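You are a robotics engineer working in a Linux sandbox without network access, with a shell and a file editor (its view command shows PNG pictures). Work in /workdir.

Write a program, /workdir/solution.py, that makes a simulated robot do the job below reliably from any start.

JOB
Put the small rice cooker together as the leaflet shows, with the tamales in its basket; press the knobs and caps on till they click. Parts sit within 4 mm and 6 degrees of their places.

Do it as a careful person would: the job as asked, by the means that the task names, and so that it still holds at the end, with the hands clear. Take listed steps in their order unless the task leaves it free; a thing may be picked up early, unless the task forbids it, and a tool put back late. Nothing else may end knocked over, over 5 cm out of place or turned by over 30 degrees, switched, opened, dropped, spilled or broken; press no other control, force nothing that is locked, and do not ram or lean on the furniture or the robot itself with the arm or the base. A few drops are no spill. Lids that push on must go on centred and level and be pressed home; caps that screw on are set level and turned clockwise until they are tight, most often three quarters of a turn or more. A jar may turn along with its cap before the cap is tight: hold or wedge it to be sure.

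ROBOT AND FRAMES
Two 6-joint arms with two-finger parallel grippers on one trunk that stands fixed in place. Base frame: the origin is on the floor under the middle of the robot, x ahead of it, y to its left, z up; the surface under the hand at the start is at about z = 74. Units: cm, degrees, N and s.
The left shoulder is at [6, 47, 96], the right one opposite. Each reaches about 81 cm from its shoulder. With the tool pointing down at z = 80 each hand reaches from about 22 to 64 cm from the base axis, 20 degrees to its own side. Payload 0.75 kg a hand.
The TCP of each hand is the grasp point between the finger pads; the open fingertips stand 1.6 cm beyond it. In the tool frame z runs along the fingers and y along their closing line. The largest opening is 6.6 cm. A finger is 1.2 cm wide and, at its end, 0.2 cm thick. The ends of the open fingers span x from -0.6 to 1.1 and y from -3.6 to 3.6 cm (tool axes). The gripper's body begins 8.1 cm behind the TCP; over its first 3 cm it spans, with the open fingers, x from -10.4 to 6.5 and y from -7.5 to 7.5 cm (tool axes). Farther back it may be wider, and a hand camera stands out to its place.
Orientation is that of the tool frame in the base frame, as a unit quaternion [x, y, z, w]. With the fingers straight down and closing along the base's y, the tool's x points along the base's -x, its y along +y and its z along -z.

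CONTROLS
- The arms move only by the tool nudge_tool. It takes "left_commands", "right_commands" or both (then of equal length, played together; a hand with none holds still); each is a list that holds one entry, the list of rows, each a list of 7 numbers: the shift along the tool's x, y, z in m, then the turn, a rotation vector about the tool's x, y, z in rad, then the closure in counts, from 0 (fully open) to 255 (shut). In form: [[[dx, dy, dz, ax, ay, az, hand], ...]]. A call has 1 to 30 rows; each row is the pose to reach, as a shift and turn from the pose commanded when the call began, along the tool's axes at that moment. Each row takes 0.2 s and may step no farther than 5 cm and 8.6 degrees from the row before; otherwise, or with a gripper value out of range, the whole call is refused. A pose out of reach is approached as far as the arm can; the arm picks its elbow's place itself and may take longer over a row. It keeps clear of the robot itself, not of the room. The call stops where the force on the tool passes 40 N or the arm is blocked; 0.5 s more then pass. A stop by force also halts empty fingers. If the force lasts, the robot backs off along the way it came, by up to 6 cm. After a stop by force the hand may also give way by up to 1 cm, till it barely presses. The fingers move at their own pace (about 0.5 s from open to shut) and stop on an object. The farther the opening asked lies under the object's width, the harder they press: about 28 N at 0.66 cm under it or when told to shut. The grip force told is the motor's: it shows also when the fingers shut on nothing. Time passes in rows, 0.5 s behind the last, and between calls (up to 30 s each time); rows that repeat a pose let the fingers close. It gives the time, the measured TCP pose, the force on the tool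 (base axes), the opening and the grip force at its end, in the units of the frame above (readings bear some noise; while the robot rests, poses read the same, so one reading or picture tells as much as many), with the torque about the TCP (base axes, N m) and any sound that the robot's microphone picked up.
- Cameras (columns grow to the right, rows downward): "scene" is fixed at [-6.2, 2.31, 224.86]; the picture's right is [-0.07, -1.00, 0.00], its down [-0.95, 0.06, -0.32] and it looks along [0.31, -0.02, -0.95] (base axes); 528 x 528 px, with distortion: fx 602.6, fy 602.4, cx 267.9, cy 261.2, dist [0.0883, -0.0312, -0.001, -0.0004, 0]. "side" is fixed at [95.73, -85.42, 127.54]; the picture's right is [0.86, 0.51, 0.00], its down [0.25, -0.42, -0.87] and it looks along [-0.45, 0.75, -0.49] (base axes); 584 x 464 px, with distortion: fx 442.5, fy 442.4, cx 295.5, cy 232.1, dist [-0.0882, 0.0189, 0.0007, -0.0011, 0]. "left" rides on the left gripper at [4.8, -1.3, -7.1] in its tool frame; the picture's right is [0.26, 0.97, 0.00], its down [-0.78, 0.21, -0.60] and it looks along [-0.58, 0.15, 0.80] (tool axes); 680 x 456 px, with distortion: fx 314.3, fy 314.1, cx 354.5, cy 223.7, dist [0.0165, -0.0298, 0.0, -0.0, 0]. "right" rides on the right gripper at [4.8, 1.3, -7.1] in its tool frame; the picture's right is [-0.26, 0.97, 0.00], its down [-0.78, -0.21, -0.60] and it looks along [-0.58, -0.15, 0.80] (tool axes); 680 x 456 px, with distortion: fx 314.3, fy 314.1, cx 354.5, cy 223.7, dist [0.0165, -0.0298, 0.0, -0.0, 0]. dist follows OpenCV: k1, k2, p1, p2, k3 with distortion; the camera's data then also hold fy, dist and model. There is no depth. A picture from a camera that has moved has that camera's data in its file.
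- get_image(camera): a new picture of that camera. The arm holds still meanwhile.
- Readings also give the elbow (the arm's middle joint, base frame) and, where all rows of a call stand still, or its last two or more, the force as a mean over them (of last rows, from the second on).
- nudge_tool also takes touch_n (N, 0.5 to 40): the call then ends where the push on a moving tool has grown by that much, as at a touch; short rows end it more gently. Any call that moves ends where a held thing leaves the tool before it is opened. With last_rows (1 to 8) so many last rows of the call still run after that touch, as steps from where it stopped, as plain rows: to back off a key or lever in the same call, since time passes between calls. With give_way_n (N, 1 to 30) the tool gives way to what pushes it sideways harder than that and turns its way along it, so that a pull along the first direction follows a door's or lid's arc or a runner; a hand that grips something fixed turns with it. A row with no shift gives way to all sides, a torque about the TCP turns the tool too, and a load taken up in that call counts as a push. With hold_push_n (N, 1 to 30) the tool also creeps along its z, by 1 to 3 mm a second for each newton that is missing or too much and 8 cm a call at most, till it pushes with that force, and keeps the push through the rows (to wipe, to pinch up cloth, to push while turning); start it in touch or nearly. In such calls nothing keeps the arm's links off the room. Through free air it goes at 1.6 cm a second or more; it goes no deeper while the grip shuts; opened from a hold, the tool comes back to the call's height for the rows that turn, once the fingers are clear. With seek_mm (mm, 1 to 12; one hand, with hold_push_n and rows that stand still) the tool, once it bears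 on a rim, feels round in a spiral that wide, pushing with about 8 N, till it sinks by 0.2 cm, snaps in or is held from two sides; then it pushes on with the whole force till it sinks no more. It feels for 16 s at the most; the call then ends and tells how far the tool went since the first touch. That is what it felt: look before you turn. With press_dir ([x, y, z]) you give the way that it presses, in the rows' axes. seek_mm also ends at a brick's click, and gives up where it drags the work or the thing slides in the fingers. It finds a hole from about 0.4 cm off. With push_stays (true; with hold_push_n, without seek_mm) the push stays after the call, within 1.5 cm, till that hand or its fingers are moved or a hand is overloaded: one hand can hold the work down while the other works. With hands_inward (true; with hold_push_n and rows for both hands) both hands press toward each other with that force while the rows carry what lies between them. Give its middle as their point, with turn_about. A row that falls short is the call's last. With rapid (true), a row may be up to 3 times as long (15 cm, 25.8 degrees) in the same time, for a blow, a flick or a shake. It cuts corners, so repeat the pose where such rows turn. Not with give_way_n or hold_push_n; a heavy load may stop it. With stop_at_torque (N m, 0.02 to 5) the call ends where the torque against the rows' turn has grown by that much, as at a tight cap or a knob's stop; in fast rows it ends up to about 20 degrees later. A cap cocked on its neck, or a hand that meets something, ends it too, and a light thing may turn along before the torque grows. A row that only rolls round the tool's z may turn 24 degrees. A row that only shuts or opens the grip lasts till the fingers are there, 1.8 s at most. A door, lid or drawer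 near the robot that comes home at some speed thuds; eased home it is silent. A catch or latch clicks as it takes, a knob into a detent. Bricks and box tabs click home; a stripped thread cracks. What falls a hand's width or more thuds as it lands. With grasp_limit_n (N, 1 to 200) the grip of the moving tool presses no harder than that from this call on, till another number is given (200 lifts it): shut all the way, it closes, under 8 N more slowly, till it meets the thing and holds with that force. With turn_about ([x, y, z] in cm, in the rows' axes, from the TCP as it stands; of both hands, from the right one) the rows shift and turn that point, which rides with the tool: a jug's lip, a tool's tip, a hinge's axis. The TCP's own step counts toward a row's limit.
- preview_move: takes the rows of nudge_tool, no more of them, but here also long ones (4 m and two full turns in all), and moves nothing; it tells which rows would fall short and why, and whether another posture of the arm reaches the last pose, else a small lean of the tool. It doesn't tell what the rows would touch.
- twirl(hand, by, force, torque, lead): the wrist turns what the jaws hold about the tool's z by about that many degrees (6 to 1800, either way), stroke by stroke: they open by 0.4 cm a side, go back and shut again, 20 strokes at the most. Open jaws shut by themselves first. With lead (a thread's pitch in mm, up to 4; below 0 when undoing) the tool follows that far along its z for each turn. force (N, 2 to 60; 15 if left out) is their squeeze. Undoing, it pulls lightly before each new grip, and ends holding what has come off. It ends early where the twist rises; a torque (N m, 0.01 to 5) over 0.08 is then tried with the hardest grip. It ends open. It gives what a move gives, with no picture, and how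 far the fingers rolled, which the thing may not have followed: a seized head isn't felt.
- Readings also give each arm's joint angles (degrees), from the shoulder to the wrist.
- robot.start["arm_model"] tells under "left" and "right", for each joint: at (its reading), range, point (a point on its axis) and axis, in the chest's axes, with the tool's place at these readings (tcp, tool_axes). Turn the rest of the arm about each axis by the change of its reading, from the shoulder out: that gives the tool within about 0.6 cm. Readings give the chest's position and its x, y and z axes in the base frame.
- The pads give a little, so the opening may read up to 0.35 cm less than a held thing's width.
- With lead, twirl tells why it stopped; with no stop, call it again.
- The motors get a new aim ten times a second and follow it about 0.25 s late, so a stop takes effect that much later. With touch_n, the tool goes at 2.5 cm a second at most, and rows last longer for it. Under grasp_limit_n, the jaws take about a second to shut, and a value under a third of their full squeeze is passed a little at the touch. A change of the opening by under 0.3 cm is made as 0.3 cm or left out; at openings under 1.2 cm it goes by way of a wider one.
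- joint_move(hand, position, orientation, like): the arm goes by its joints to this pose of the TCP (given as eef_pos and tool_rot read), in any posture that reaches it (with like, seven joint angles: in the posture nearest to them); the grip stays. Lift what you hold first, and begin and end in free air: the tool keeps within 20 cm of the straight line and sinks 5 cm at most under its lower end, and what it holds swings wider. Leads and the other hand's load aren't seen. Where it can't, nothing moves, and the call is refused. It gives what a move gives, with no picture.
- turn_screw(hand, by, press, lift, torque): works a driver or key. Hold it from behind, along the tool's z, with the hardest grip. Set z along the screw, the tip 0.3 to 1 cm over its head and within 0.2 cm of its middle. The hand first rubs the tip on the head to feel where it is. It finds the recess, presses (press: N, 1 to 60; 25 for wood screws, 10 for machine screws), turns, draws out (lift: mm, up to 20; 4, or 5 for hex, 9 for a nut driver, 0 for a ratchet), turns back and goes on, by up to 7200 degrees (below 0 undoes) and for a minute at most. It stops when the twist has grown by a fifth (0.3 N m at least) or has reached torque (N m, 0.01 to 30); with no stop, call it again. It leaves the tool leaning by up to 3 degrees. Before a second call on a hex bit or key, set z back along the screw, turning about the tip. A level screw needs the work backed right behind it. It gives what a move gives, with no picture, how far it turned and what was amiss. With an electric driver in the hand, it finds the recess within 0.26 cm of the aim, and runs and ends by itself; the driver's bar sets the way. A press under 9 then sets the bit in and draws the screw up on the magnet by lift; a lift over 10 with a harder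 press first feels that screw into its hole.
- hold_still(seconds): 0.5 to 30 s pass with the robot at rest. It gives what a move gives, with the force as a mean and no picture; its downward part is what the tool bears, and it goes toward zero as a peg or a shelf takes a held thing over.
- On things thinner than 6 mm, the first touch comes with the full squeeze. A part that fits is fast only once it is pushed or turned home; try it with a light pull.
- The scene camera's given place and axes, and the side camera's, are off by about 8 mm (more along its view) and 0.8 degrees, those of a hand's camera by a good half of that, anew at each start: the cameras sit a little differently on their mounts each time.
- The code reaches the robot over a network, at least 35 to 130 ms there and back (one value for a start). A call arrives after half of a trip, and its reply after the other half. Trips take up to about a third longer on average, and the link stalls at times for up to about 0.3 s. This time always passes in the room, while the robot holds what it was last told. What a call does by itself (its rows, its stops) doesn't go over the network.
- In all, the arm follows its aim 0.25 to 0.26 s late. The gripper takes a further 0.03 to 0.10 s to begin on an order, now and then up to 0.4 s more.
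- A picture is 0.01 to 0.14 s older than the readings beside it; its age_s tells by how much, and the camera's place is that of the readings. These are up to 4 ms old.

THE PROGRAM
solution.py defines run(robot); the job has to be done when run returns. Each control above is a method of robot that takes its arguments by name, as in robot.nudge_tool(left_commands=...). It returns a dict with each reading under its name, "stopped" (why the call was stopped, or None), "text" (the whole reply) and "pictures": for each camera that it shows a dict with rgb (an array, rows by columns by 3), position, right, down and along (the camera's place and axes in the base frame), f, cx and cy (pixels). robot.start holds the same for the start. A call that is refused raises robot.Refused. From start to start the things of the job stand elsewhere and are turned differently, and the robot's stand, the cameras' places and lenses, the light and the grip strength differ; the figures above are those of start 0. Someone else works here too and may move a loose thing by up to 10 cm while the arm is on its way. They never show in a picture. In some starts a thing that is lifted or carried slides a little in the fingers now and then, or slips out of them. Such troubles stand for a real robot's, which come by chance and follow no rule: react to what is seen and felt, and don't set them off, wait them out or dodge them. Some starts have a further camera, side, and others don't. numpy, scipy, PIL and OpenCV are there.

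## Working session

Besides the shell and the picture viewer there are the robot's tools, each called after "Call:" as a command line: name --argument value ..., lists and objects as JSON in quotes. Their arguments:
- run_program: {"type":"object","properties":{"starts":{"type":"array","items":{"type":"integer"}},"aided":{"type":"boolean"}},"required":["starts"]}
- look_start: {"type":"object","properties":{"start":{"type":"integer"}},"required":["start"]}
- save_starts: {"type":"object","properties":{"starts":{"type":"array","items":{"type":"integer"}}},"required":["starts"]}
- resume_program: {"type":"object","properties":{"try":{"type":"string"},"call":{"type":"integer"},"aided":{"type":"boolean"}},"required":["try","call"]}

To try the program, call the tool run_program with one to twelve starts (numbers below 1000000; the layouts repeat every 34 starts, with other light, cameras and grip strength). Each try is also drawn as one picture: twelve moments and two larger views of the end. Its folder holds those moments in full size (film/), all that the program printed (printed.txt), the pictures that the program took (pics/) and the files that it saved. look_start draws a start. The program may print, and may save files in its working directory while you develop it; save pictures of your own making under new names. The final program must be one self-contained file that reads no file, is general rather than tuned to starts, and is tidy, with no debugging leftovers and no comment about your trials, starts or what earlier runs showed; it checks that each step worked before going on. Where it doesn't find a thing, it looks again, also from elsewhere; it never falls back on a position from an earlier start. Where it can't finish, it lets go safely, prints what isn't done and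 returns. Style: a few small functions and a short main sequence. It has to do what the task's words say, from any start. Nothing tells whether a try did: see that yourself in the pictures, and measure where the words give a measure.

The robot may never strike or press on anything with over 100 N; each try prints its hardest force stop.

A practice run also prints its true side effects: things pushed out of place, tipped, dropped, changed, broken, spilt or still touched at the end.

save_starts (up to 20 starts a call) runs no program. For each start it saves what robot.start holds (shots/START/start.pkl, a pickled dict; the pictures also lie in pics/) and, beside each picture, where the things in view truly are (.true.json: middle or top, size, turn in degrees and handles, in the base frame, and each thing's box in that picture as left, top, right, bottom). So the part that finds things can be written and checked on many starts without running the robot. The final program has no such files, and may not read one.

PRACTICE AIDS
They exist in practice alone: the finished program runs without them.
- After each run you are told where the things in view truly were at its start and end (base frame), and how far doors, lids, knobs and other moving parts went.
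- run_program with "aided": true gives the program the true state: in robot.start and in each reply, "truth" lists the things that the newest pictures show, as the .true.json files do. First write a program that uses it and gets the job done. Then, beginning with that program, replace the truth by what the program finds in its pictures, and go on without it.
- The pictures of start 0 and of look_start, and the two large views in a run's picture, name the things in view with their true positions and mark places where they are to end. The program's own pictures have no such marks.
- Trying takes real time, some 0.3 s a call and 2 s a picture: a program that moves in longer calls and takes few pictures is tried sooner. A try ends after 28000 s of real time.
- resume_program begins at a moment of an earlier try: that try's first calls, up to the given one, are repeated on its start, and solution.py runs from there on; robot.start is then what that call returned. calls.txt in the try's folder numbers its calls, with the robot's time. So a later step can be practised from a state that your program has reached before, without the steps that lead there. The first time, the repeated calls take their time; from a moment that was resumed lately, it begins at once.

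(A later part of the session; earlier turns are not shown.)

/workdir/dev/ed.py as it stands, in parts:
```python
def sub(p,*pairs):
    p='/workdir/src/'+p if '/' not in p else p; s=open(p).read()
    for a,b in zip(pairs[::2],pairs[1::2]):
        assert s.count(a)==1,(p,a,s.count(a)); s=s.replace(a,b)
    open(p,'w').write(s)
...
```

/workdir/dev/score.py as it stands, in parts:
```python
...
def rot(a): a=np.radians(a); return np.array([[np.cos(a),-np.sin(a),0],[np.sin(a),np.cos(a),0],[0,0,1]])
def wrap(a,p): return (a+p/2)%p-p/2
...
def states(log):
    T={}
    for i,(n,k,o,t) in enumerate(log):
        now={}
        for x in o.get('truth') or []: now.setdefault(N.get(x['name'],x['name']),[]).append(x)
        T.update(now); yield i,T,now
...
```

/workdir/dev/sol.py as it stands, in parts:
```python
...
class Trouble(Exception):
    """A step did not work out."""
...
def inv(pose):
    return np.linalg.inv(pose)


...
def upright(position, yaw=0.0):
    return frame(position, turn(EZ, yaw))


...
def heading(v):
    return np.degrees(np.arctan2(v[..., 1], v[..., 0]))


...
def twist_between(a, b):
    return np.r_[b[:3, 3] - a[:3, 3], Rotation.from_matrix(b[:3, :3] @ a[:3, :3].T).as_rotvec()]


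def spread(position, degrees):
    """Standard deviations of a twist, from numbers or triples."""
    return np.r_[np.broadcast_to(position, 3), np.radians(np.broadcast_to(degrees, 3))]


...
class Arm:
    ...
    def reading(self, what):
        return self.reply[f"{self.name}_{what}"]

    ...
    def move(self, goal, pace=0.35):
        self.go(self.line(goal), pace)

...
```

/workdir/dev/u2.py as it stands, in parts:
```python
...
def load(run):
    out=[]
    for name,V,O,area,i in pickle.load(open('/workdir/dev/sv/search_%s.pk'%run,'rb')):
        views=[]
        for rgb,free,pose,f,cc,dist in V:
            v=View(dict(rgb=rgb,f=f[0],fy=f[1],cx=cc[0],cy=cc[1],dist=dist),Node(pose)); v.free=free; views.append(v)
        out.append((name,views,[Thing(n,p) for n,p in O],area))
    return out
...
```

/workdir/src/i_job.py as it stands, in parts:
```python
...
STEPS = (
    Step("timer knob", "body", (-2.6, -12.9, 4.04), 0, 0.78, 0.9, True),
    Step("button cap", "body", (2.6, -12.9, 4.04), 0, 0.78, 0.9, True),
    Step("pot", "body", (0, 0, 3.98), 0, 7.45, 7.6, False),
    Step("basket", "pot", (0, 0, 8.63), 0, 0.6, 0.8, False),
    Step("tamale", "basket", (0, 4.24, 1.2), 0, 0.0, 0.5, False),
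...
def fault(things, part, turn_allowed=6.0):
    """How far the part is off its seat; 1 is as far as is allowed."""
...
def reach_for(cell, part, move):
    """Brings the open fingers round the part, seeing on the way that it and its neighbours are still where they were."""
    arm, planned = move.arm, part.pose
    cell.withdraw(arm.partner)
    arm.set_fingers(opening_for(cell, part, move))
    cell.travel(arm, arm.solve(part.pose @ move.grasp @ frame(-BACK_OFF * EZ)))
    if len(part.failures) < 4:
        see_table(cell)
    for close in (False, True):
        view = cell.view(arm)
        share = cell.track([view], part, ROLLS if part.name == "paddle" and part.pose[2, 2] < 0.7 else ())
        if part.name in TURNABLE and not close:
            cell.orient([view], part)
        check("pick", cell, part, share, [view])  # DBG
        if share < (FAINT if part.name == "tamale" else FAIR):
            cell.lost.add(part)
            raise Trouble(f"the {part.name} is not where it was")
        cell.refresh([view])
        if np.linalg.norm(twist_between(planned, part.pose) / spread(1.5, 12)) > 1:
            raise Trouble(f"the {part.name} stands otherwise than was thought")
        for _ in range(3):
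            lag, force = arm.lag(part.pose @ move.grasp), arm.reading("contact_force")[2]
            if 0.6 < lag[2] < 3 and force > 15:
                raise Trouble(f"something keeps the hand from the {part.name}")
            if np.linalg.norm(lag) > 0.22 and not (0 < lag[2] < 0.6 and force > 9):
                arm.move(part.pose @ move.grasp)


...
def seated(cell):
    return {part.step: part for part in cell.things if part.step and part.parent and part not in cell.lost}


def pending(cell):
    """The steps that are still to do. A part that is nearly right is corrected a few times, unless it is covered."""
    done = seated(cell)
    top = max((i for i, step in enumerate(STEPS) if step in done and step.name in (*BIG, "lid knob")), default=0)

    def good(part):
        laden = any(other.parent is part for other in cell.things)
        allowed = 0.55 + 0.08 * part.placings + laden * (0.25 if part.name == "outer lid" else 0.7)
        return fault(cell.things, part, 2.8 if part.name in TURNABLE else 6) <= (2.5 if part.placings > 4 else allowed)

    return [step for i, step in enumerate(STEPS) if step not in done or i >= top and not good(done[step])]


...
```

```bash
cd /workdir; cat runs/035_start1114/printed.txt | head; cat src/h_cell.py
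```

```text
Giving up: the paddle could not be put in its place
The rice cooker is put together.
# ---------------------------------------------------------------- the robot at its table

# Spots for the left hand (mirrored for the right): x, y, z, azimuth and tilt.
REST, TUCKED = (22, 28, 106, -45, 0), (7, 19, 104, -88, 0)
TOUR = ((34, 20, 102, -45, 10), (20, 16, 102, -20, 0), (38, 6, 103, -10, 15), (45, 22, 104, -85, 15),
        (52, 42, 102, -40, 0), (36, 48, 101, -80, 10), (22, 46, 101, 0, 0))
# The heights over the table at which a part may lie that has fallen on the cooker.
FALLS = {"pot": (4.5, 11), "basket": (12.5,), "tamale": (14,), "inner lid": (17,), "outer lid": (17.5,)}


def around(point, reach):
    return np.maximum(point[:2] - reach, WHOLE_TABLE[0]), point[:2] + reach


def spot(arm, x, y, z, azimuth, tilt):
    return joint_angles(inv(arm.shoulder) @ frame((x, y * arm.side, z), pointing(azimuth * arm.side, tilt)))


def visit(arm, place):
    """Goes straight to a spot high over the table."""
    for _ in range(3):
        with contextlib.suppress(Trouble):
            return arm.go([spot(arm, *place)])


class Cell:
    """The two arms, the things on the table and the belief that ties them together."""

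    def __init__(self, robot):
        self.robot, self.belief, self.things, self.lost = robot, Belief(), [], set()
        self.mats = self.bounds = None
        self.arms = [Arm(robot, self.belief, name) for name in ("left", "right")]
        self.arms[0].partner, self.arms[1].partner = self.arms[::-1]
        self.overhead = self.belief.doubt(Node(camera_pose(robot.start["pictures"]["scene"])), spread(1, 0.8))

    def named(self, name):
        return [thing for thing in self.things if thing.name == name]

    def others(self, thing):
        return [other for other in self.things if other is not thing]

    def clearance(self, arm, q):
        """For stacks of joint angles: how far the arm and its load keep from everything."""
        centres, radii = arm.balls(q, arm.opening)
        if arm.held:
            points, sizes = arm.held.shape.skin
            points = apply(arm.pose_at(q) @ inv(arm.tool.pose) @ arm.held.pose, points)
            centres, radii = np.concatenate([centres, points], 1), np.r_[radii, sizes]
        partner, sizes = arm.partner.balls(arm.partner.q, WIDEST)
        apart = np.linalg.norm(centres[:, :, None] - partner[sizes > 1.5], axis=3) - sizes[sizes > 1.5] - radii[:, None]
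        return np.minimum(gaps(centres, radii, self.others(arm.held)), apart.min((1, 2)) - 3)

    def travel(self, arm, goal):
        """Takes the arm to these joint angles, round whatever is in the way."""
        if not np.isfinite(goal).all():
            raise Trouble(f"the {arm.name} arm cannot reach there")
        if np.abs(goal - arm.q).max() > 2:
            way = route(arm, goal, functools.partial(self.clearance, arm))
            if way is None:
                raise Trouble(f"the {arm.name} arm has no clear way")
            for stop in way:
                arm.go([stop])

    def withdraw(self, arm):
        self.travel(arm, spot(arm, *REST))

    def picture(self, arm=None):
        name = arm.name if arm else "scene"
        return self.robot.get_image(camera=name)["pictures"][name]

    def align(self, arm, pictures):
        """Fits the camera's mount to the fingers, which stand out dark and sharp in the mean of its pictures."""
        mean = np.float32(np.mean([picture["rgb"] for picture in pictures], 0))
        view = View({**pictures[0], "rgb": mean}, arm.camera)
        fingers = Thing("fingers", np.eye(4), arm.tool, finger_edges(arm.opening))
        points, _, normals, _ = view.outline(fingers, [])
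        shifts, steps = 0.1 * np.mgrid[-12:13, -12:13, -18:19].reshape(3, -1).T, []
        for batch in np.array_split(shifts @ arm.tool.pose[:3, :3].T, 25):
            pixels = view.project(points - batch[:, None])
            steps.extend(np.abs(sample(mean, pixels + 3 * normals) - sample(mean, pixels - 3 * normals)).sum((1, 2)))
        arm.camera.local = shifted(arm.camera.local, shifts[np.argmax(steps)])
        for _ in range(4):
            self.belief.fit([view], [fingers], [], (4, 2))

    def view(self, arm=None, picture=None):
        """A picture, a new one if none is given, from a hand or from overhead, less the arms."""
        view = View(picture or self.picture(arm), arm.camera if arm else self.overhead)
        for seen in self.arms:
            if seen is arm:
                view.free = view.without([apply(arm.tool.pose, hull) for hull in finger_hulls(arm.opening)], 5)
            else:
                view.cover(*seen.balls(seen.q, seen.opening))
        return view

    def register(self, view):
        """Corrects the arm's model from one picture of known things, however far off it still is."""
        belief, things, before, outcomes = self.belief, self.things, self.belief.save(), []
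        belief.follow([view])
        amounts = {thing: view.outline(thing, things)[3].sum() for thing in things if thing.name in BIG}
        seen = sorted((thing for thing in amounts if amounts[thing] > 30), key=lambda thing: -amounts[thing])
        for first in range(len(seen)):
            for thing in seen[first:] + seen[:first]:
                belief.lock(view, thing, things)
            belief.fit([view], seen, things, (10, 6, 3, 2))
            shares, sizes = np.array([view.support(thing, things) for thing in seen]).T
            outcomes.append((shares @ sizes / (sizes.sum() + 8), belief.save()))
            belief.restore(before)
            if outcomes[-1][0] > 0.55:
                break
        share, state = max(outcomes, key=lambda outcome: outcome[0], default=(0, before))
        belief.restore(state if share > 0.42 else before)
        belief.follow([view])
        return share > 0.42

    def discover(self, name, views, least, slack=0.3, **where):
        """Adds the thing to the known ones if the views show it."""
        thing, score = find(name, views, self.things, **where)
        note("find", name, round(score, 2))  # DBG
        if score > least:
            self.things.append(thing)
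            self.put(thing, thing.pose, slack)
        return score > least

    def put(self, thing, pose, slack=0.3):
        """Takes the thing to rest on the table in about this pose; a small one that seems level is level."""
        tilt = looseness(thing.name)[0] / 2 if pose[2, 2] > 0.7 else 7
        if tilt > 1.9 and pose[2, 2] > np.cos(np.radians(4.5)):
            pose, tilt = upright(pose[:3, 3], heading(pose[:3, 0])), 0.5
        thing.parent, thing.local = None, pose
        self.attach(thing, None, spread((slack, slack, 0.2), (tilt, tilt, 3)))
        self.lost.discard(thing)

    def survey(self):
        """Calibrates the arms against the big parts on a tour of the table, and finds everything in its pictures."""
        belief, shots = self.belief, []
        for arm in self.arms:
            visit(arm, REST)
            visit(arm, TUCKED)
        overhead = self.view()
        self.discover("leaflet", [overhead], FAIR, 5, area=((64, -36), (86, 50)))
        for name in BIG:
            self.discover(name, [overhead], SURE, 5)
        belief.fit([overhead], self.things, self.things, (3, 2))
        for arm in self.arms:
            tour = []
            for place in (REST, *TOUR, REST):
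                visit(arm, place)
                tour += [(arm.q, self.picture(arm))] if place in TOUR else []
            self.align(arm, [picture for _, picture in tour])
            now = arm.q
            for q, picture in tour:
                arm.stand(q)
                view = self.view(arm, picture)
                shots.append((arm, q, view, self.register(view)))
            arm.stand(now)
        for name in BIG:
            if not self.named(name):
                self.discover(name, [view for *_, view, good in shots if good], SURE)
        for arm, q, view, _ in shots:
            now = arm.q
            arm.stand(q)
            self.register(view)
            arm.stand(now)
        belief.fit([overhead], self.things, self.things, (3, 2))
        views = [overhead] + [view for *_, view, _ in shots]
        for name in (*KINDS, "tamale", "tamale"):
            if name == "tamale" or name != "leaflet" and not self.named(name):
                self.discover(name, views, FAIR if name in FIXTURES else FAINT)
        self.mats = find_mats(views, self.things)
        taken = np.vstack([apply(thing.pose, thing.shape.corners[thing.shape.corners[:, 2] < 1])[:, :2] for thing in self.things])
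        self.bounds = np.array([taken.min(0), taken.max(0)]).clip((24, -58), (72, 58))

    def track(self, views, thing, turns=()):
        """Finds the thing in the views, anywhere within its doubt, or else turned about its axis. Tells how well it fits."""
        belief, before, outcomes = self.belief, self.belief.save(), []
        for yaw in (0, *turns):
            for guides in ([], views, views[::-1][:1]):
                thing.local = thing.local @ upright((0, 0, 0), yaw)
                if turns:
                    belief.doubt(thing, [np.r_[0, 0, 0, 0.1 * thing.local[:3, 2]]], 1)
                for view in guides:
                    belief.lock(view, thing, self.things)
                belief.fit(views, [thing], self.things, (4, 2.5), belief.grope(views, [thing], self.things))
                share = max(agreement([view], thing, self.things) for view in views)
                outcomes.append((agreement(views, thing, self.things) - abs(yaw) / 1000, share, belief.save()))
                belief.restore(before)
                if outcomes[-1][0] > 0.5:
                    break
        note("rolls", np.array([o[0] for o in outcomes])) if len(outcomes) > 3 else 0  # DBG
        _, share, state = max(outcomes, key=lambda outcome: outcome[0])
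        belief.restore(state if share > FAINT else before)
        belief.follow(views)
        return share

    def orient(self, views, thing):
        """Turns a round thing about its axis to where its ribs or holes fit best."""
        start, period = thing.local, KINDS[thing.name].period

        def score(yaw):
            thing.local = start @ upright((0, 0, 0), yaw)
            return agreement(views, thing, self.things) - 0.01 * abs(yaw) ** 0.3

        thing.local = start @ upright((0, 0, 0), max(np.arange(-period / 2, period / 2, 2), key=score))

    def refresh(self, views):
        """Fits everything that the views show near where it is believed to be."""
        for thing in self.things:
            if thing.parent is None:
                self.belief.doubt(thing, spread((0.03, 0.03, 0.005), (0.02, 0.02, 0.1 * (KINDS[thing.name].period > 0))), 1)
        self.belief.follow(views)
        seen = [thing for thing in self.things
                if thing.name != "leaflet" and max(view.support(thing, self.things, 4)[0] for view in views) > SURE]
        self.belief.fit(views, seen, self.things, (6, 3, 2))

    def attach(self, thing, parent, deviations):
        """From now on the thing moves with this node."""
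        thing.local = inv(parent.pose) @ thing.pose if parent else thing.pose
        thing.parent = parent
        self.belief.doubt(thing, deviations * ([1] * 5 + [KINDS[thing.name].period > 0]) + 1e-3)

    def search(self, thing):
        """Finds a thing that is not where it was, from more and more places, which differ from time to time."""
        last, views, known = thing.pose[:3, 3], [], self.others(thing)
        levels = FALLS.get(thing.name, ())
        places = TOUR + self.belief.random.uniform(-1, 1, np.shape(TOUR)) * (3, 3, 1, 15, 4) + (0, 0, 1, 0, 4)
        stops = sorted(itertools.product(self.arms, places), key=lambda stop: np.linalg.norm(
            apply(stop[0].pose_at(spot(stop[0], *stop[1])), (-10, 0, 25))[:2] - last[:2]))
        for count, (arm, place) in enumerate(stops, 1):
            with contextlib.suppress(Trouble):
                self.withdraw(arm.partner)
                if arm.opening < WIDEST - 0.3:
                    self.withdraw(arm)
                    arm.set_fingers(WIDEST)
                self.travel(arm, spot(arm, *place))
                views.append(self.view(arm))
                self.refresh(views[-1:])
            if count in (2, 4, 8, len(stops)) and views:
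                areas = [(around(last, 14) if count < 8 else WHOLE_TABLE, 0.0)]
                areas += [(around(body.pose[:3, 3], 10), level) for body in self.named("body") if count > 2 for level in levels]
                present = [other for other in known if not other.rides_on(thing)]
                found, score = max((find(thing.name, views, present, area, fallen=thing.name in WATCHED, level=level)
                                    for area, level in areas), key=lambda option: option[1])
                note("search", thing.name, count, round(score, 2), found and found.pose[:3, 3], found and angle(found.pose[:3, 2], EZ).round())  # DBG
                if score > (SURE if count < len(stops) else FAIR):
                    self.things = [*known, thing]
                    return self.put(thing, found.pose)
        raise Trouble(f"the {thing.name} is nowhere to be seen")

    def rests(self, part, near=(35, 0), ghosts=()):
        """Poses in which the part can be put down on a free place, level if it might tip; its own place first."""
        def all_over(mask, margin):
            return cv2.erode(np.uint8(mask), np.uint8(outside < margin), borderValue=0) > 0

        grid, options = table_grid(0.5), []
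        free = gaps(grid[:, :, None] + np.outer((1.5, 7.5), EZ), 0.5, [*self.others(part), *ghosts], 0) > 1.5
        mat, safe = on_mats(self.mats, grid), np.all((grid[..., :2] > self.bounds[0]) & (grid[..., :2] < self.bounds[1]), 2)
        away, own = (np.linalg.norm(grid[..., :2] - point, axis=2) for point in (near, part.pose[:2, 3]))
        order = np.where(own == own.min(), 0, np.where(np.all(grid[..., :2] % 2 == 0, 2), away, np.inf))
        for stance in stances(part.name):
            standing = stance.odds == 1
            if standing != (part.pose[2, 2] > 0.7) and standing == (part.name in TOP_HEAVY):
                continue
            for yaw in range(0, 360, 60 if standing and not KINDS[part.name].period else 30):
                outside = footprint(stance, yaw, 0.5)
                bare, covered = all_over(~mat, 1.5), all_over(mat, 1.5)
                costs = order + np.where(bare | covered | (part.name in BIG), 0, 6 if part.name == "tamale" else np.inf)
                fits = all_over(free, 0.2) & all_over(safe, min(6 - stance.width, 0) + 0.1) & np.isfinite(costs)
                options += [(cost, (x, y, TABLE + 0.4 * raised), yaw, stance)
                            for cost, (x, y, _), raised in zip(costs[fits], grid[fits], ~bare[fits])]
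        return [upright(place, yaw) @ stance.pose for _, place, yaw, stance in sorted(options, key=lambda option: option[0])[:600]]
```

```bash
cd /workdir; cat src/g_plan.py; grep -n "paddle" src/b_shapes.py src/f_find.py src/d_belief.py
```

```text
# ---------------------------------------------------------------- planning

BACK_OFF = 5.0
SNUG = 0.7  # how much wider than a part the fingers have to be at the least
ROUND = np.arange(0, 360, 10)

# Where the pads can take a part: upright poses with their costs, the width, and how much wider the fingers let go.
Hold = namedtuple("Hold", "poses costs width room")
Move = namedtuple("Move", "cost arm grasp target final")


def round_hold(height, radius, offsets=(0,)):
    poses = np.vstack([upright((0, 0, height), ROUND) @ frame(offset * EX) for offset in offsets])
    return Hold(poses, 1.5 * np.repeat(np.abs(offsets), len(ROUND)), 2 * radius, 1.6)


def wall_hold(height, radius, thickness):
    poses = np.vstack([upright((0, 0, height), ROUND) @ upright(radius * EX, side) for side in (90, -90)])
    return Hold(poses, np.zeros(len(poses)), thickness, 2.2)


def length_hold(height, middle, width):
    along, lean, yaw = np.array(list(itertools.product(range(-2, 3), range(-14, 15, 7), (0, 180)))).T
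    poses = frame(middle * EZ, turn(EX, lean)) @ upright(along[:, None] * EX + (height - middle) * EZ, yaw)
    return Hold(poses, 0.05 * along ** 2 + np.abs(lean) / 9, width, SNUG)


HOLDS = {
    "timer knob": round_hold(1.45, 1.35), "button cap": round_hold(1.38, 1.05), "vent cap": round_hold(1.4, 1.45),
    "lid knob": round_hold(1.4, 1.9), "float valve": round_hold(2.35, 0.79), "drip cup": round_hold(4.35, 2.29),
    "paddle holder": round_hold(5.6, 1.99), "paddle": round_hold(8.0, 0.9, (0, 0.3, -0.3)),
    "inner lid": round_hold(2.6, 0.8), "outer lid": round_hold(3.55, 1.7), "tamale": length_hold(1.7, 1.14, 2.7),
    "pot": wall_hold(8.5, 7.4, 0.2), "basket": wall_hold(3.7, 8.245, 0.25), "body": wall_hold(9.8, 8.52, 1.4),
}


@functools.cache
def grasps(name):
    """All tool poses, in the part's frame, in which it can be held, and how little each is liked."""
    hold, tilts = HOLDS[name], np.arange(-175, 180, 5)[:, None]
    poses = hold.poses @ frame(rotation=pointing(0, tilts)) @ frame(-PAD)
    return poses.reshape(-1, 4, 4), (np.square((tilts - 20) / 70) + hold.costs).ravel()


def gaps(centres, radii, things, floor=TABLE + 0.4):
    """For stacks of balls: the least distance, up to 3 cm, from the things, the table, the wall and the platform."""
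    points, shape = centres.reshape(-1, 3), centres.shape[:-1]
    (x, y, z), radii = points.T, np.broadcast_to(radii, shape).ravel()
    least = np.minimum(np.min([z - floor, 62.5 - y, np.maximum(x - 19.3, z - 83.5)], 0) - radii, 3)
    for thing in things:
        corners, reach = apply(thing.pose, thing.shape.corners), radii[:, None] + 3
        near = np.all((points > corners.min(0) - reach) & (points < corners.max(0) + reach), 1)
        if near.any():
            least[near] = np.minimum(least[near], thing.shape.distance(apply(inv(thing.pose), points[near])) - radii[near])
    return least.reshape(shape).min(-1)


def strain(q):
    """How awkward joint angles are; infinite where they cannot be reached."""
    spare = np.minimum(q - JOINT_RANGE[0], JOINT_RANGE[1] - q)
    cost = np.sum(np.square((1 - spare / (10, 6, 30, 50, 15, 40)).clip(0)), -1) + np.square((3.4 - q[..., 2] / 7).clip(0))
    return np.where(np.all(spare > 0, -1), cost, np.inf)


def grasp_costs(arm, name, pose, holds, rise, things, cramped=False):
    """For a part at a pose: the cost of each grasp, with room to lift the part and to back off."""
    tools = pose @ holds
    ways = [tools, shifted(tools, rise * EZ), tools @ frame(-2 * EZ), tools @ frame(-BACK_OFF * EZ)]
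    cost, least = np.where(tools[:, 2, 2] < -0.2, 0.0, np.inf), np.full(len(tools), 3.0)
    for way in ways:
        ok = np.isfinite(cost)
        cost[ok] = np.maximum(cost[ok], strain(arm.solve(way[ok])))
    floor = min(lowest(name, pose), TABLE + 0.4)
    for way, part in zip(ways, (pose, shifted(pose, rise * EZ), pose, pose)):
        ok = np.isfinite(cost) & (least > 0.1)
        if ok.any():
            centres, radii = arm.balls(arm.solve(way[ok]), HOLDS[name].width + (SNUG if cramped else HOLDS[name].room))
            radii -= 0.2 * (radii < 0.3)
            least[ok] = np.minimum(least[ok], gaps(centres, radii, [*things, Thing(name, part)], floor))
    return np.where(least > 0.1, cost + (6 if name == "tamale" else 2) * np.square((1 - least / 0.7).clip(0)), np.inf)


def first_costs(arms, part, lift, things):
    """For each arm the cost of taking the part up in each grasp; grasps like those that failed cost more."""
    holds, dislike = grasps(part.name)
    return [dislike + grasp_costs(arm, part.name, part.pose, holds, lift, things, part.cramped)
            + sum(1.5 * np.exp(-np.square(angle(holds[:, :3, 2], move.grasp[:3, 2]) / 25))
                  for move in part.failures if move.arm is arm) for arm in arms]


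def best_move(arms, name, holds, first, targets, rise, things):
    """The cheapest way to one of the (pose, cost) targets, given each arm's cost for taking up each grasp."""
    best = Move(np.inf, None, None, None, True)
    for (target, extra), (arm, costs) in itertools.product(sorted(targets, key=lambda t: t[1]), zip(arms, first)):
        ok = np.flatnonzero(costs + extra < best.cost)
        if len(ok):
            total = costs[ok] + extra + grasp_costs(arm, name, target, holds[ok], rise, things)
            if total.min() < best.cost:
                best = Move(total.min(), arm, holds[ok[total.argmin()]], target, True)
    return best


def plan(arms, part, lift, targets, rise, things, rests):
    """The next move for a part: straight to a target or, where that is awkward, to a rest on the table."""
    (holds, dislike), name = grasps(part.name), part.name
    first = first_costs(arms, part, lift, things)
    best = best_move(arms, name, holds, first, targets, rise, things)
    if best.cost < 3.0 + min(extra for _, extra in targets) or np.isinf(first).all():
        return best
    last = [dislike + np.min([extra + grasp_costs(arm, name, target, holds, rise, things) for target, extra in targets], 0)
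            for arm in arms]
    for count, rest in enumerate(rests):
        onward = best_move(arms, name, holds, last, [(rest, 2.0)], 2, things).cost
        if onward < best.cost:
            move = best_move(arms, name, holds, first, [(rest, onward)], 2, things)
            best = move._replace(final=False) if move.cost < best.cost else best
        if best.cost < 2.5 + np.min(first) + np.min(last) + 0.01 * count:
            break
    return best


def route(arm, goal, clearance):
    """Joint angles by which the arm gets to those of the goal clear of everything, or None."""
    ends = np.array([arm.q, goal])
    poses, room, stops = arm.pose_at(ends), clearance(ends), ends

    def spare(q):
        """The clearances at these joint angles, leaving out where it is as tight as at a nearby end of the way."""
        away, free = np.linalg.norm(arm.pose_at(q)[:, None, :3, 3] - poses[:, :3, 3], axis=2), clearance(q)
        return np.where(free > (room - 0.2 + 0.15 * away).min(1), 3, free)

    @functools.cache
    def margin(i, j):
        count = int(np.abs(stops[i] - stops[j]) @ [1, 1, 0.8, 0.3, 0.4, 0.2] / 1.2) + 2
        return spare(np.linspace(stops[i], stops[j], count)).min()

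    for pose in poses:
        inward = unit((arm.shoulder[:3, 3] - pose[:3, 3]) * [1, 1, 0])
        shifts = np.array(list(itertools.product((3, 7, 12, 18, 25), (0, 5, 12), (0, -8, 8))))
        q = arm.solve(shifted(pose, shifts @ [EZ, inward, np.cross(EZ, inward)]))
        stops = np.vstack([stops, q[np.isfinite(strain(q))]])
    for least in (1.8, 1.0, 0.3):
        usable = spare(stops) > least
        lengths = np.where(usable & usable[:, None], np.linalg.norm(stops - stops[:, None], axis=2) + 8, np.inf)
        while (onto := dijkstra(lengths, indices=1, return_predecessors=True)[1])[0] >= 0:
            way = [0]
            while way[-1] != 1:
                way.append(onto[way[-1]])
            tight = next((leg for leg in zip(way, way[1:]) if margin(*sorted(leg)) <= least), None)
            if tight is None:
                return stops[way[1:]]
            lengths[tight, tight[::-1]] = np.inf
src/b_shapes.py:140:def paddle_shape():
src/b_shapes.py:181:    "paddle holder": Shape().tube(1.99, 4.45, 6.1, 1.13).tube(1.42, 0, 4.45),
src/b_shapes.py:187:    "tamale": tamale_shape(), "paddle": paddle_shape(), "leaflet": leaflet_shape(),
src/b_shapes.py:188:    "paddle socket": Shape().tube(1.5, 0, 3.45, 0.92), "valve socket": Shape().tube(1.02, 0, 1.0, 0.45),
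src/f_find.py:21:    "float valve": Kind(RED, 0.8, 0.8, 2.7, 0), "paddle holder": Kind(BLACK, 2.0, 2.0, 6.1, 0),
src/f_find.py:22:    "lid knob": Kind(BLACK, 1.9, 1.9, 2.2, 0), "paddle": Kind(GREY, 0.9, 0.9, 17.0, 180),
src/f_find.py:25:    "paddle socket": Kind(BLACK, 0.9, 0.9, 3.45, 0), "valve socket": Kind(BLACK, 0.5, 0.5, 1.0, 0),
src/f_find.py:28:WATCHED = (*BIG, "tamale", "paddle")
src/f_find.py:29:TOP_HEAVY = ("paddle", "float valve")
src/f_find.py:30:FIXTURES = ("leaflet", "paddle socket", "valve socket")
src/f_find.py:44:    heights = np.arange(kind.height - 0.2, 1.5, -3.5) if name.startswith("paddle") else [kind.height - 0.2]
```

```bash
cd /workdir; grep -n "paddle" runs/033_start264/printed.txt | grep -v "find\|overhead" | sed -E 's/ +/ /g' | cut -c1-190 | tail -50
```

```text
391:[490] plan paddle holder right 0.0 True tilt 20.0 lean 0.0 0.0 0.0 roll 0.0
392:[495] pick paddle holder 0.70/0.68 | err [0.09 0.02 0.02] T0
393:[497] pick paddle holder 0.71/0.59 | err [0.03 0.01 0.02] T0
395:[500] held paddle holder 0.67/0.62 | err [-0.05 0.1 -0.07] T1 hand [-0.04 -0. 0.05] [ 0.1 -0.4 -0.1]
398:[503] held paddle holder 0.63/0.66 | err [ 0.02 0.1 -0.02] T1 hand [-0.02 -0. 0.06] [ 0.3 -0.5 -0.1]
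399:[503] over paddle holder 0.00/0.66 off [-0.19 0.13 7.46] t0.7 y0.0 | err [ 0.02 0.1 -0.02] T1 z11.3 hand [-0.02 -0. 0.06] [ 0.3 -0.5 -0.1]
402:[505] held paddle holder 0.65/0.68 | err [-0.01 0.1 -0.01] T0 hand [-0.02 -0. 0.05] [ 0.4 -0.6 -0.1]
403:[505] over paddle holder 0.00/0.68 off [0.03 0.12 5.67] t0.6 y0.0 | err [-0.01 0.1 -0.01] T0 z9.6 hand [-0.02 -0. 0.05] [ 0.4 -0.6 -0.1]
405:[509] down paddle holder 0.00 off [-0.02 0.09 0.01] t0.5 y0.0 hand [-0.02 -0. 0.05] [ 0.4 -0.6 -0.1]
408:[512] placed paddle holder 0.74/0.51 off [-0.05 0.03 -0.03] t0.4 y0.0 | err [-0.07 0.05 -0. ] T0 z3.9
409:[512] final paddle holder 0.13 off [-0.05 -0.01 -0.01] t0.0 y0.0 | err [-0.06 0.03 0.02] T0 z3.9
431:[535] plan paddle right 0.43 True tilt 55.0 lean 0.0 0.0 -0.1 roll 0.0
433:[540] pick paddle 0.61/0.68 | err [0.1 0.33 0.38] T90 dy-1
435:[542] pick paddle 0.54/0.49 | err [0.04 0.33 0.39] T90 dy-2
436:[542] TROUBLE the paddle stands otherwise than was thought
438:[545] plan paddle right 2.53 True tilt 50.0 lean 0.0 0.0 -0.1 roll 0.0
440:[549] pick paddle 0.52/0.65 | err [0.02 0.24 0.38] T90 dy-3
441:[549] TROUBLE the paddle stands otherwise than was thought
443:[551] plan paddle right 0.55 True tilt 60.0 lean 0.0 0.0 0.4 roll 0.0
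445:[555] pick paddle 0.56/0.00 | err [0.03 0.25 0.38] T90 dy-1
446:[555] TROUBLE the paddle stands otherwise than was thought
448:[557] plan paddle right 3.45 True tilt 75.0 lean 0.0 0.0 -0.4 roll 0.0
450:[560] pick paddle 0.37/0.13 | err [0.05 0.25 0.38] T90 dy-1
452:[563] pick paddle 0.40/0.66 | err [0.05 0.25 0.38] T90 dy-1
454:[566] held paddle 0.41/0.50 | err [0.05 0.15 0.38] T91 dy1 hand [0. 0.11 0.04] [ 0.6 -0.4 -1.1]
457:[572] cooker paddle holder 0.62 66
458:[572] held paddle 0.43/0.29 | err [ 0.14 -0.17 -0.03] T3 dy3 hand [0.01 0.09 0.06] [ 0.6 -0.5 -1. ]
459:[572] over paddle 0.00/0.29 off [-0.13 0.18 8.55] t0.3 y0.4 | err [ 0.18 -0.2 -0.05] T3 dy3 z8.9 hand [0.01 0.09 0.06] [ 0.6 -0.5 -1. ]
462:[575] cooker paddle holder 0.63 66
463:[575] held paddle 0.44/0.38 | err [ 0.14 -0.11 0.03] T2 dy3 hand [-0.03 0.07 0.11] [ 0.4 -0.7 -1. ]
464:[575] over paddle 0.00/0.38 off [-0.16 -0.08 7.12] t0.4 y0.4 | err [ 0.18 -0.13 0.02] T2 dy3 z7.5 hand [-0.03 0.07 0.11] [ 0.4 -0.7 -1. ]
469:[583] down paddle 0.00 off [-0.06 -0.08 0.07] t0.1 y0.4 hand [-0.03 0.07 0.11] [ 0.4 -0.7 -1. ]
472:[585] cooker paddle holder 0.56 66
473:[585] held paddle 0.56/0.25 | err [ 0.06 -0.07 -0.15] T0 dy3 hand [0.09 0.04 0.29] [ 0.4 -0.7 -0.7]
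474:[585] over paddle 0.00/0.25 off [-0.11 0.02 -0.06] t0.1 y0.4 | err [-0.01 -0.1 -0.16] T0 dy3 z0.5 hand [0.09 0.04 0.29] [ 0.4 -0.7 -0.7]
477:[589] cooker paddle holder 0.63 64
478:[589] held paddle 0.53/0.24 | err [ 0.03 -0.07 -0.1 ] T0 dy3 hand [0.09 0.04 0.31] [ 0.5 -0.8 -0.5]
479:[589] over paddle 0.00/0.24 off [-0.11 -0.01 0.08] t0.2 y0.2 | err [ 0.05 -0.05 -0.12] T0 dy3 z0.6 hand [0.09 0.04 0.31] [ 0.5 -0.8 -0.5]
482:[596] cooker paddle holder 0.55 81
484:[596] placed paddle 0.58/0.33 off [-0.13 -0.01 0. ] t0.2 y2.8 | err [-0.01 -0.12 -0.1 ] T0 dy0 z0.5
485:[596] final paddle 0.47 off [-0.13 -0.01 -0. ] t0.2 y2.8 | err [-0.01 -0.13 -0.1 ] T0 dy0 z0.5
```

```bash
cd /workdir/dev; cat > fix1.py <<'EOF'
from ed import *
sub('i_job.py','''    done = seated(cell)
    undone = [step.name for step in STEPS
              if step not in done or done[step].placings > 4 and fault(cell.things, done[step]) > 1]
''','''    done, todo = seated(cell), pending(cell)
    undone = [step.name for step in STEPS if step in todo or done[step].placings > 4 and fault(cell.things, done[step]) > 1]
''',
'''        if np.linalg.norm(twist_between(planned, part.pose) / spread(1.5, 12)) > 1:
            raise Trouble(f"the {part.name} stands otherwise than was thought")
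        for _ in range(3):
            lag, force = arm.lag(part.pose @ move.grasp), arm.reading("contact_force")[2]
''','''        # The round handle of a lying paddle is taken alike, however far it has rolled.
        pose = part.pose @ upright((0, 0, 0), -heading((inv(planned) @ part.pose)[:3, 0]) * rolls)
        if np.linalg.norm(twist_between(planned, pose) / spread(1.5, 12)) > 1:
            raise Trouble(f"the {part.name} stands otherwise than was thought")
        for _ in range(3):
            lag, force = arm.lag(pose @ move.grasp), arm.reading("contact_force")[2]
''',
'''                arm.move(part.pose @ move.grasp)
''','''                arm.move(pose @ move.grasp)
''',
'''    arm, planned = move.arm, part.pose
''','''    arm, planned, rolls = move.arm, part.pose, part.name == "paddle" and part.pose[2, 2] < 0.7
''',
'''ROLLS if part.name == "paddle" and part.pose[2, 2] < 0.7 else ())''','''ROLLS if rolls else ())''')
EOF
python fix1.py; cat > acc.py <<'EOF'
"""offsets of the stack against the body axis, in the body's frame: acc.py RUNS..."""
import sys,glob,pickle,numpy as np
from score import *
IDEAL={'pot':(0,0),'basket':(0,0),'inner lid':(0,0),'outer lid':(0,0),'float valve':(-5.5,0),'vent cap':(5.5,0),'lid knob':(0,0),'timer knob':(-2.6,-12.9),'button cap':(2.6,-12.9),'paddle holder':(9.3,-8.4),'drip cup':(-9.3,-8.4),'paddle':(9.3,-8.4)}
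Z={'pot':82.7,'basket':89.1,'inner lid':93.5,'outer lid':93.1,'float valve':93.6,'vent cap':94.4,'lid knob':96.2,'drip cup':81.6,'paddle holder':80.9,'paddle':86.9,'timer knob':78.9,'button cap':78.8}
rows=[]
for r in sys.argv[1:]:
  for run in sorted(glob.glob('/workdir/runs/%s_start*'%r)):
    try: log=pickle.load(open(run+'/log.pkl','rb'))
    except Exception: continue
    H={}
    for i,T,now in states(log):
        if 'body' not in T: continue
        b=T['body'][0]; c=np.array(b['centre'])+rot(b['yaw'])@[.15,2.7,0]
        for n in IDEAL:
            if n in now:
                x=now[n][0]; d=rot(b['yaw']).T@(np.array(x['centre'])-c); d[:2]-=IDEAL[n]; d[2]=x['centre'][2]-b['centre'][2]-(Z[n]-79.7)
                if np.linalg.norm(d[:2])<1.5 and abs(d[2])<.15: H.setdefault(n,[]).append((i,*d,wrap(x['yaw']-b['yaw'],180),b['yaw']))
    rows.append((run.split('/')[-1],{n:np.array(v) for n,v in H.items()}))
pickle.dump(rows,open('/workdir/dev/acc.pkl','wb'))
EOF
OMP_NUM_THREADS=1 python acc.py 032 033 027 026; python - <<'EOF'
import pickle,numpy as np
np.set_printoptions(precision=2,suppress=True,linewidth=200)
rows=pickle.load(open('/workdir/dev/acc.pkl','rb'))
print(len(rows))
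for n in ['timer knob','button cap','pot','basket','inner lid','outer lid','float valve','vent cap','lid knob','paddle holder','drip cup','paddle']:
    E=np.array([H[n][-1] for _,H in rows if n in H])
    print(n.ljust(14),len(E),'mean',E[:,1:4].mean(0),'sd',E[:,1:4].std(0),'max',np.linalg.norm(E[:,1:3],axis=1).max().round(2))
log=pickle.load(open('/workdir/runs/033_start264/log.pkl','rb'))
print([x for x in log[-1][2]['truth']][:3])
EOF
```

```text
40
timer knob     40 mean [-0.01  0.    0.  ] sd [0.07 0.04 0.  ] max 0.18
button cap     39 mean [-0.01 -0.    0.  ] sd [0.07 0.04 0.  ] max 0.18
pot            38 mean [-0.05 -0.01  0.  ] sd [0.09 0.11 0.  ] max 0.29
basket         38 mean [-0.03 -0.05  0.  ] sd [0.11 0.16 0.  ] max 0.43
inner lid      38 mean [-0.01 -0.1   0.  ] sd [0.13 0.13 0.  ] max 0.47
outer lid      38 mean [-0.06 -0.09  0.  ] sd [0.14 0.13 0.  ] max 0.53
float valve    38 mean [-0.05 -0.04 -0.01] sd [0.15 0.23 0.03] max 0.58
vent cap       37 mean [-0.07 -0.14  0.  ] sd [0.14 0.15 0.  ] max 0.61
lid knob       37 mean [-0.02 -0.1   0.  ] sd [0.13 0.13 0.  ] max 0.47
paddle holder  36 mean [ 0.02 -0.04  0.  ] sd [0.07 0.08 0.  ] max 0.25
drip cup       35 mean [-0.01  0.01  0.  ] sd [0.08 0.1  0.  ] max 0.23
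paddle         35 mean [ 0.03 -0.06  0.  ] sd [0.1 0.1 0. ] max 0.25
[{'name': 'small cooker body', 'centre': [46.9, -3.3, 79.7], 'size': [23.1, 24.6, 11.5], 'yaw': -87.0, 'tilt': 0, 'foot_top_z': [74.0, 85.5]}, {'name': 'small inner pot', 'centre': [49.6, -3.2, 82.7], 'size': [15.1, 15.1, 9.4], 'yaw': -177.0, 'tilt': 0, 'foot_top_z': [78.0, 87.4]}, {'name': 'steamer basket', 'centre': [49.5, -3.1, 89.1], 'size': [16.8, 16.8, 5.0], 'yaw': 94.0, 'tilt': 0, 'foot_top_z': [86.6, 91.6]}]
```

```bash
cd /workdir/dev; python - <<'EOF'
import pickle,numpy as np
np.set_printoptions(precision=2,suppress=True,linewidth=200)
rows=pickle.load(open('/workdir/dev/acc.pkl','rb'))
N=['pot','basket','inner lid','outer lid','float valve','vent cap','lid knob']
for r,H in rows:
    if 'lid knob' not in H: continue
    m=max(np.linalg.norm(H[n][-1][1:3]) for n in N if n in H)
    print(r.ljust(14),'%.2f'%m,'yaw %4d'%H['pot'][-1][5],' | '.join('%s %4.1f %4.1f'%(n[:2],*H[n][-1][1:3]) for n in N if n in H),'dy %d'%H['outer lid'][-1][4], '  <<<' if m>.4 else '')
EOF
```

```text
032_start1008  0.28 yaw  -89 po -0.1 -0.0 | ba  0.1 -0.0 | in  0.2 -0.0 | ou  0.2 -0.0 | fl  0.2  0.2 | ve  0.2 -0.2 | li  0.2 -0.0 dy -2 
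032_start1022  0.28 yaw  -39 po -0.1  0.1 | ba -0.1  0.1 | in -0.0 -0.0 | ou -0.0 -0.0 | fl -0.0  0.3 | ve  0.0 -0.2 | li -0.0 -0.0 dy -2 
032_start1024  0.23 yaw  -93 po -0.0  0.2 | ba -0.1  0.2 | in -0.1  0.0 | ou -0.1  0.0 | fl -0.1  0.1 | ve -0.1 -0.1 | li -0.1  0.0 dy -1 
032_start1026  0.30 yaw  -51 po  0.1  0.1 | ba  0.2  0.1 | in  0.1  0.0 | ou  0.1  0.0 | fl  0.1  0.3 | ve  0.1 -0.2 | li  0.1  0.0 dy -2 
032_start1027  0.28 yaw  -80 po -0.1  0.2 | ba -0.2  0.1 | in -0.1  0.1 | ou -0.2  0.1 | fl -0.0  0.1 | ve -0.2  0.2 | li -0.1  0.1 dy 0 
032_start1030  0.36 yaw  -88 po  0.1  0.1 | ba  0.2 -0.0 | in  0.3 -0.1 | ou  0.3 -0.1 | fl  0.3 -0.1 | ve  0.3 -0.1 | li  0.3 -0.1 dy 0 
032_start1033  0.26 yaw  -73 po -0.1  0.1 | ba -0.2  0.0 | in -0.1 -0.1 | ou -0.2 -0.1 | fl -0.2 -0.1 | ve -0.2 -0.2 | li -0.1 -0.1 dy -1 
032_start1037  0.58 yaw   -6 po -0.0  0.1 | ba  0.0  0.2 | in -0.1  0.1 | ou -0.2  0.2 | fl -0.2  0.5 | ve -0.2 -0.1 | li -0.1  0.1 dy -4   <<<
032_start230   0.15 yaw  -87 po -0.0  0.1 | ba -0.0  0.1 | in -0.0 -0.0 | ou -0.1 -0.1 | fl -0.1 -0.0 | ve -0.1 -0.1 | li -0.0 -0.0 dy 0 
032_start233   0.22 yaw  -91 po -0.2 -0.1 | ba -0.2 -0.0 | in -0.1 -0.1 | ou -0.1 -0.1 | fl -0.1 -0.2 | ve -0.1 -0.0 | li -0.1 -0.1 dy 1 
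032_start235   0.13 yaw -101 po -0.1 -0.0 | ba  0.0  0.1 | in  0.0 -0.0 | ou -0.1 -0.0 | fl  0.0  0.1 | ve -0.1  0.0 | li  0.0 -0.0 dy 0 
032_start240   0.16 yaw  -38 po  0.0 -0.0 | ba  0.0 -0.0 | in  0.0 -0.0 | ou  0.0 -0.0 | fl  0.1  0.1 | ve  0.1 -0.1 | li  0.0 -0.0 dy 0 
033_start240   0.16 yaw  -39 po  0.1 -0.0 | ba  0.1  0.1 | in  0.1 -0.1 | ou -0.1 -0.1 | fl -0.1 -0.1 | ve -0.0  0.1 | li  0.1 -0.1 dy 2 
033_start244   0.30 yaw  -51 po -0.1  0.1 | ba  0.1  0.1 | in  0.1  0.0 | ou  0.1  0.1 | fl  0.1  0.3 | ve  0.1 -0.1 | li  0.1  0.0 dy -2 
033_start245   0.41 yaw  -96 po -0.0  0.0 | ba  0.1 -0.1 | in  0.2 -0.2 | ou  0.1 -0.2 | fl  0.1  0.2 | ve  0.1 -0.4 | li  0.2 -0.2 dy -2   <<<
033_start252   0.11 yaw  -90 po -0.0  0.0 | ba  0.1 -0.0 | in  0.1 -0.0 | ou  0.1 -0.1 | fl  0.1 -0.1 | ve  0.0 -0.1 | li  0.1 -0.0 dy 0 
033_start253   0.32 yaw  -89 po -0.0 -0.0 | ba -0.0 -0.0 | in -0.0 -0.2 | ou -0.1 -0.2 | fl -0.1 -0.3 | ve -0.1  0.0 | li -0.0 -0.2 dy 1 
033_start255   0.30 yaw   -9 po  0.1  0.2 | ba  0.1  0.2 | in  0.0  0.2 | ou  0.0  0.2 | fl -0.1  0.3 | ve -0.0  0.0 | li  0.0  0.2 dy -2 
033_start263   0.30 yaw  -90 po -0.1 -0.1 | ba -0.0 -0.2 | in  0.0 -0.1 | ou  0.0 -0.1 | fl  0.0  0.1 | ve -0.1 -0.3 | li  0.0 -0.1 dy -2 
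033_start264   0.43 yaw  -87 po -0.1  0.0 | ba -0.2 -0.1 | in -0.1 -0.2 | ou -0.2 -0.2 | fl -0.1 -0.4 | ve -0.2  0.0 | li -0.1 -0.2 dy 2   <<<
033_start265   0.61 yaw  -90 po -0.0 -0.2 | ba -0.1 -0.3 | in -0.2 -0.4 | ou -0.3 -0.4 | fl -0.4 -0.3 | ve -0.3 -0.5 | li -0.2 -0.4 dy -1   <<<
033_start270   0.34 yaw  -90 po -0.0 -0.2 | ba -0.1 -0.2 | in -0.0 -0.2 | ou -0.1 -0.2 | fl -0.1 -0.3 | ve -0.1 -0.2 | li -0.0 -0.2 dy 0 
033_start274   0.18 yaw  -24 po -0.2  0.0 | ba -0.0 -0.0 | in -0.1 -0.1 | ou -0.1 -0.1 | fl -0.0 -0.2 | ve -0.1  0.0 | li -0.1 -0.1 dy 1 
027_start208   0.43 yaw  -93 po -0.1 -0.2 | ba -0.2 -0.4 | in -0.2 -0.3 | ou -0.2 -0.2 | fl -0.2 -0.2 | ve -0.2 -0.2 | li -0.2 -0.3 dy 0   <<<
027_start213   0.35 yaw  -88 po -0.2 -0.1 | ba -0.1 -0.2 | in -0.1 -0.2 | ou -0.2 -0.3 | fl -0.2 -0.3 | ve -0.2 -0.3 | li -0.1 -0.2 dy 0 
027_start214   0.31 yaw  -86 po  0.0 -0.1 | ba  0.0 -0.3 | in  0.1 -0.2 | ou  0.2 -0.1 | fl  0.2 -0.1 | ve  0.1 -0.2 | li  0.1 -0.2 dy -1 
027_start215   0.40 yaw  -88 po -0.1 -0.0 | ba -0.1 -0.0 | in  0.0 -0.1 | ou -0.1 -0.1 | fl  0.0  0.1 | ve -0.1 -0.4 | li  0.0 -0.1 dy -2 
027_start216   0.31 yaw -101 po -0.2 -0.2 | ba -0.3 -0.1 | in -0.2 -0.1 | ou -0.2 -0.1 | fl -0.2 -0.0 | ve -0.2 -0.2 | li -0.2 -0.1 dy -2 
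027_start220   0.29 yaw  -56 po -0.0 -0.0 | ba -0.0 -0.0 | in -0.2 -0.0 | ou -0.2  0.0 | fl -0.3  0.0 | ve -0.2  0.0 | li -0.2 -0.0 dy 0 
026_start204   0.40 yaw  -90 po -0.0 -0.0 | ba -0.0 -0.2 | in  0.1 -0.3 | ou -0.0 -0.2 | fl  0.0 -0.4 | ve -0.0 -0.1 | li  0.1 -0.3 dy 1   <<<
026_start205   0.30 yaw  -90 po -0.0 -0.2 | ba  0.1 -0.3 | in  0.1 -0.2 | ou -0.0 -0.2 | fl -0.0 -0.2 | ve -0.0 -0.1 | li  0.1 -0.2 dy 1 
026_start207   0.28 yaw  -89 po -0.0 -0.1 | ba  0.1 -0.2 | in  0.2 -0.2 | ou  0.1 -0.2 | fl  0.1 -0.2 | ve  0.1 -0.2 | li  0.2 -0.2 dy 0 
026_start208   0.43 yaw  -90 po -0.1 -0.1 | ba -0.1 -0.3 | in -0.2 -0.3 | ou -0.2 -0.2 | fl -0.2 -0.4 | ve -0.2 -0.0 | li -0.2 -0.3 dy 2   <<<
026_start209   0.32 yaw  -92 po -0.1  0.0 | ba -0.1 -0.1 | in -0.1 -0.2 | ou -0.1 -0.2 | fl -0.1 -0.3 | ve -0.1 -0.1 | li -0.1 -0.2 dy 1 
026_start210   0.19 yaw  -30 po -0.0  0.0 | ba  0.1  0.1 | in -0.0  0.0 | ou -0.1  0.1 | fl -0.1  0.2 | ve -0.1  0.1 | li -0.0  0.0 dy -1 
026_start211   0.39 yaw  -80 po  0.0  0.1 | ba -0.1  0.0 | in -0.2 -0.1 | ou -0.2 -0.1 | fl -0.2  0.2 | ve -0.3 -0.3 | li -0.2 -0.1 dy -3 
026_start212   0.51 yaw  -94 po -0.1 -0.1 | ba -0.1 -0.3 | in -0.2 -0.3 | ou -0.2 -0.3 | fl -0.3 -0.3 | ve -0.3 -0.4 | li -0.2 -0.3 dy -1   <<<
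```

```bash
cd /workdir; ls runs/033_start265 | grep -v "^d\|^ck" ; ls runs/033_start265/film; cat start0/pics/000_scene.json | head -30; ls shots/0/pics; python -c "
import json;d=json.load(open('/workdir/shots/0/pics/000_scene.true.json'));print(d)" | cut -c1-1500
```

```text
calls.txt
film
film.png
log.pkl
pics
printed.txt
solution.py
00_0s.png
01_49s.png
02_109s.png
03_160s.png
04_242s.png
05_343s.png
06_479s.png
07_561s.png
08_662s.png
09_802s.png
10_911s.png
11_1006s.png
{"position": [-6.2, 2.31, 224.86], "right": [-0.0659, -0.9978, 0.0], "down": [-0.9469, 0.0625, -0.3153], "along": [0.3146, -0.0208, -0.949], "f": 602.6, "cx": 267.9, "cy": 261.2, "fy": 602.4, "dist": [0.0883, -0.0312, -0.001, -0.0004, 0], "model": "radial", "age_s": 0.116}000_left.json
000_left.png
000_left.true.json
000_right.json
000_right.png
000_right.true.json
000_scene.json
000_scene.png
000_scene.true.json
000_side.json
000_side.png
000_side.true.json
{'time_s': 0.0, 'things': [{'name': 'small cooker body', 'centre': [49.1, -0.1, 79.7], 'size': [23.1, 24.6, 11.5], 'yaw': -90.0, 'tilt': 0, 'foot_top_z': [74.0, 85.5], 'box': [214, 184, 306, 289]}, {'name': 'small inner pot', 'centre': [55.4, 22.0, 79.1], 'size': [15.1, 15.1, 9.4], 'yaw': -90.0, 'tilt': 0, 'foot_top_z': [74.4, 83.8], 'box': [138, 187, 203, 247]}, {'name': 'steamer basket', 'centre': [60.3, -22.9, 76.9], 'size': [16.8, 16.8, 5.0], 'yaw': 95.0, 'tilt': 0, 'foot_top_z': [74.4, 79.4], 'box': [308, 162, 373, 225]}, {'name': 'tamale', 'centre': [30.8, 21.5, 75.5], 'size': [8.0, 2.8, 2.3], 'yaw': -170.0, 'tilt': 6, 'foot_top_z': [73.9, 77.1], 'box': [171, 301, 188, 333]}, {'name': 'tamale', 'centre': [53.5, 47.7, 75.4], 'size': [8.0, 2.8, 2.3], 'yaw': 60.0, 'tilt': 3, 'foot_top_z': [74.0, 76.8], 'box': [61, 232, 92, 251]}, {'name':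 'tamale', 'centre': [42.1, 26.2, 75.5], 'size': [8.0, 2.8, 2.3], 'yaw': -180.0, 'tilt': 0, 'foot_top_z': [74.4, 76.7], 'box': [153, 260, 166, 291]}, {'name': 'inner lid', 'centre': [36.1, -39.0, 77.0], 'size': [16.8, 16.8, 5.2], 'yaw': 38.0, 'tilt': 0, 'foot_top_z': [74.4, 79.6], 'box': [380, 247, 447, 309]}, {'name': 'outer lid', 'centre': [35.6, 39.6, 76.3], 'size': [17.9, 17.9, 4.0], 'yaw': 6.0, 'tilt': 2, 'foot_top_z': [73.9, 78.8], 'box': [74, 275, 143, 341]}, {'name': 'float valve', 'centre': [64.6, 36.8, 75.3], 'size': [1.6, 1.6, 2.7], 'yaw': -113.0, 'tilt': 0, 'foot_top_z': [74.0, 76.7], 'box': [114, 195, 121, 204]}, {'name': 'dri
```

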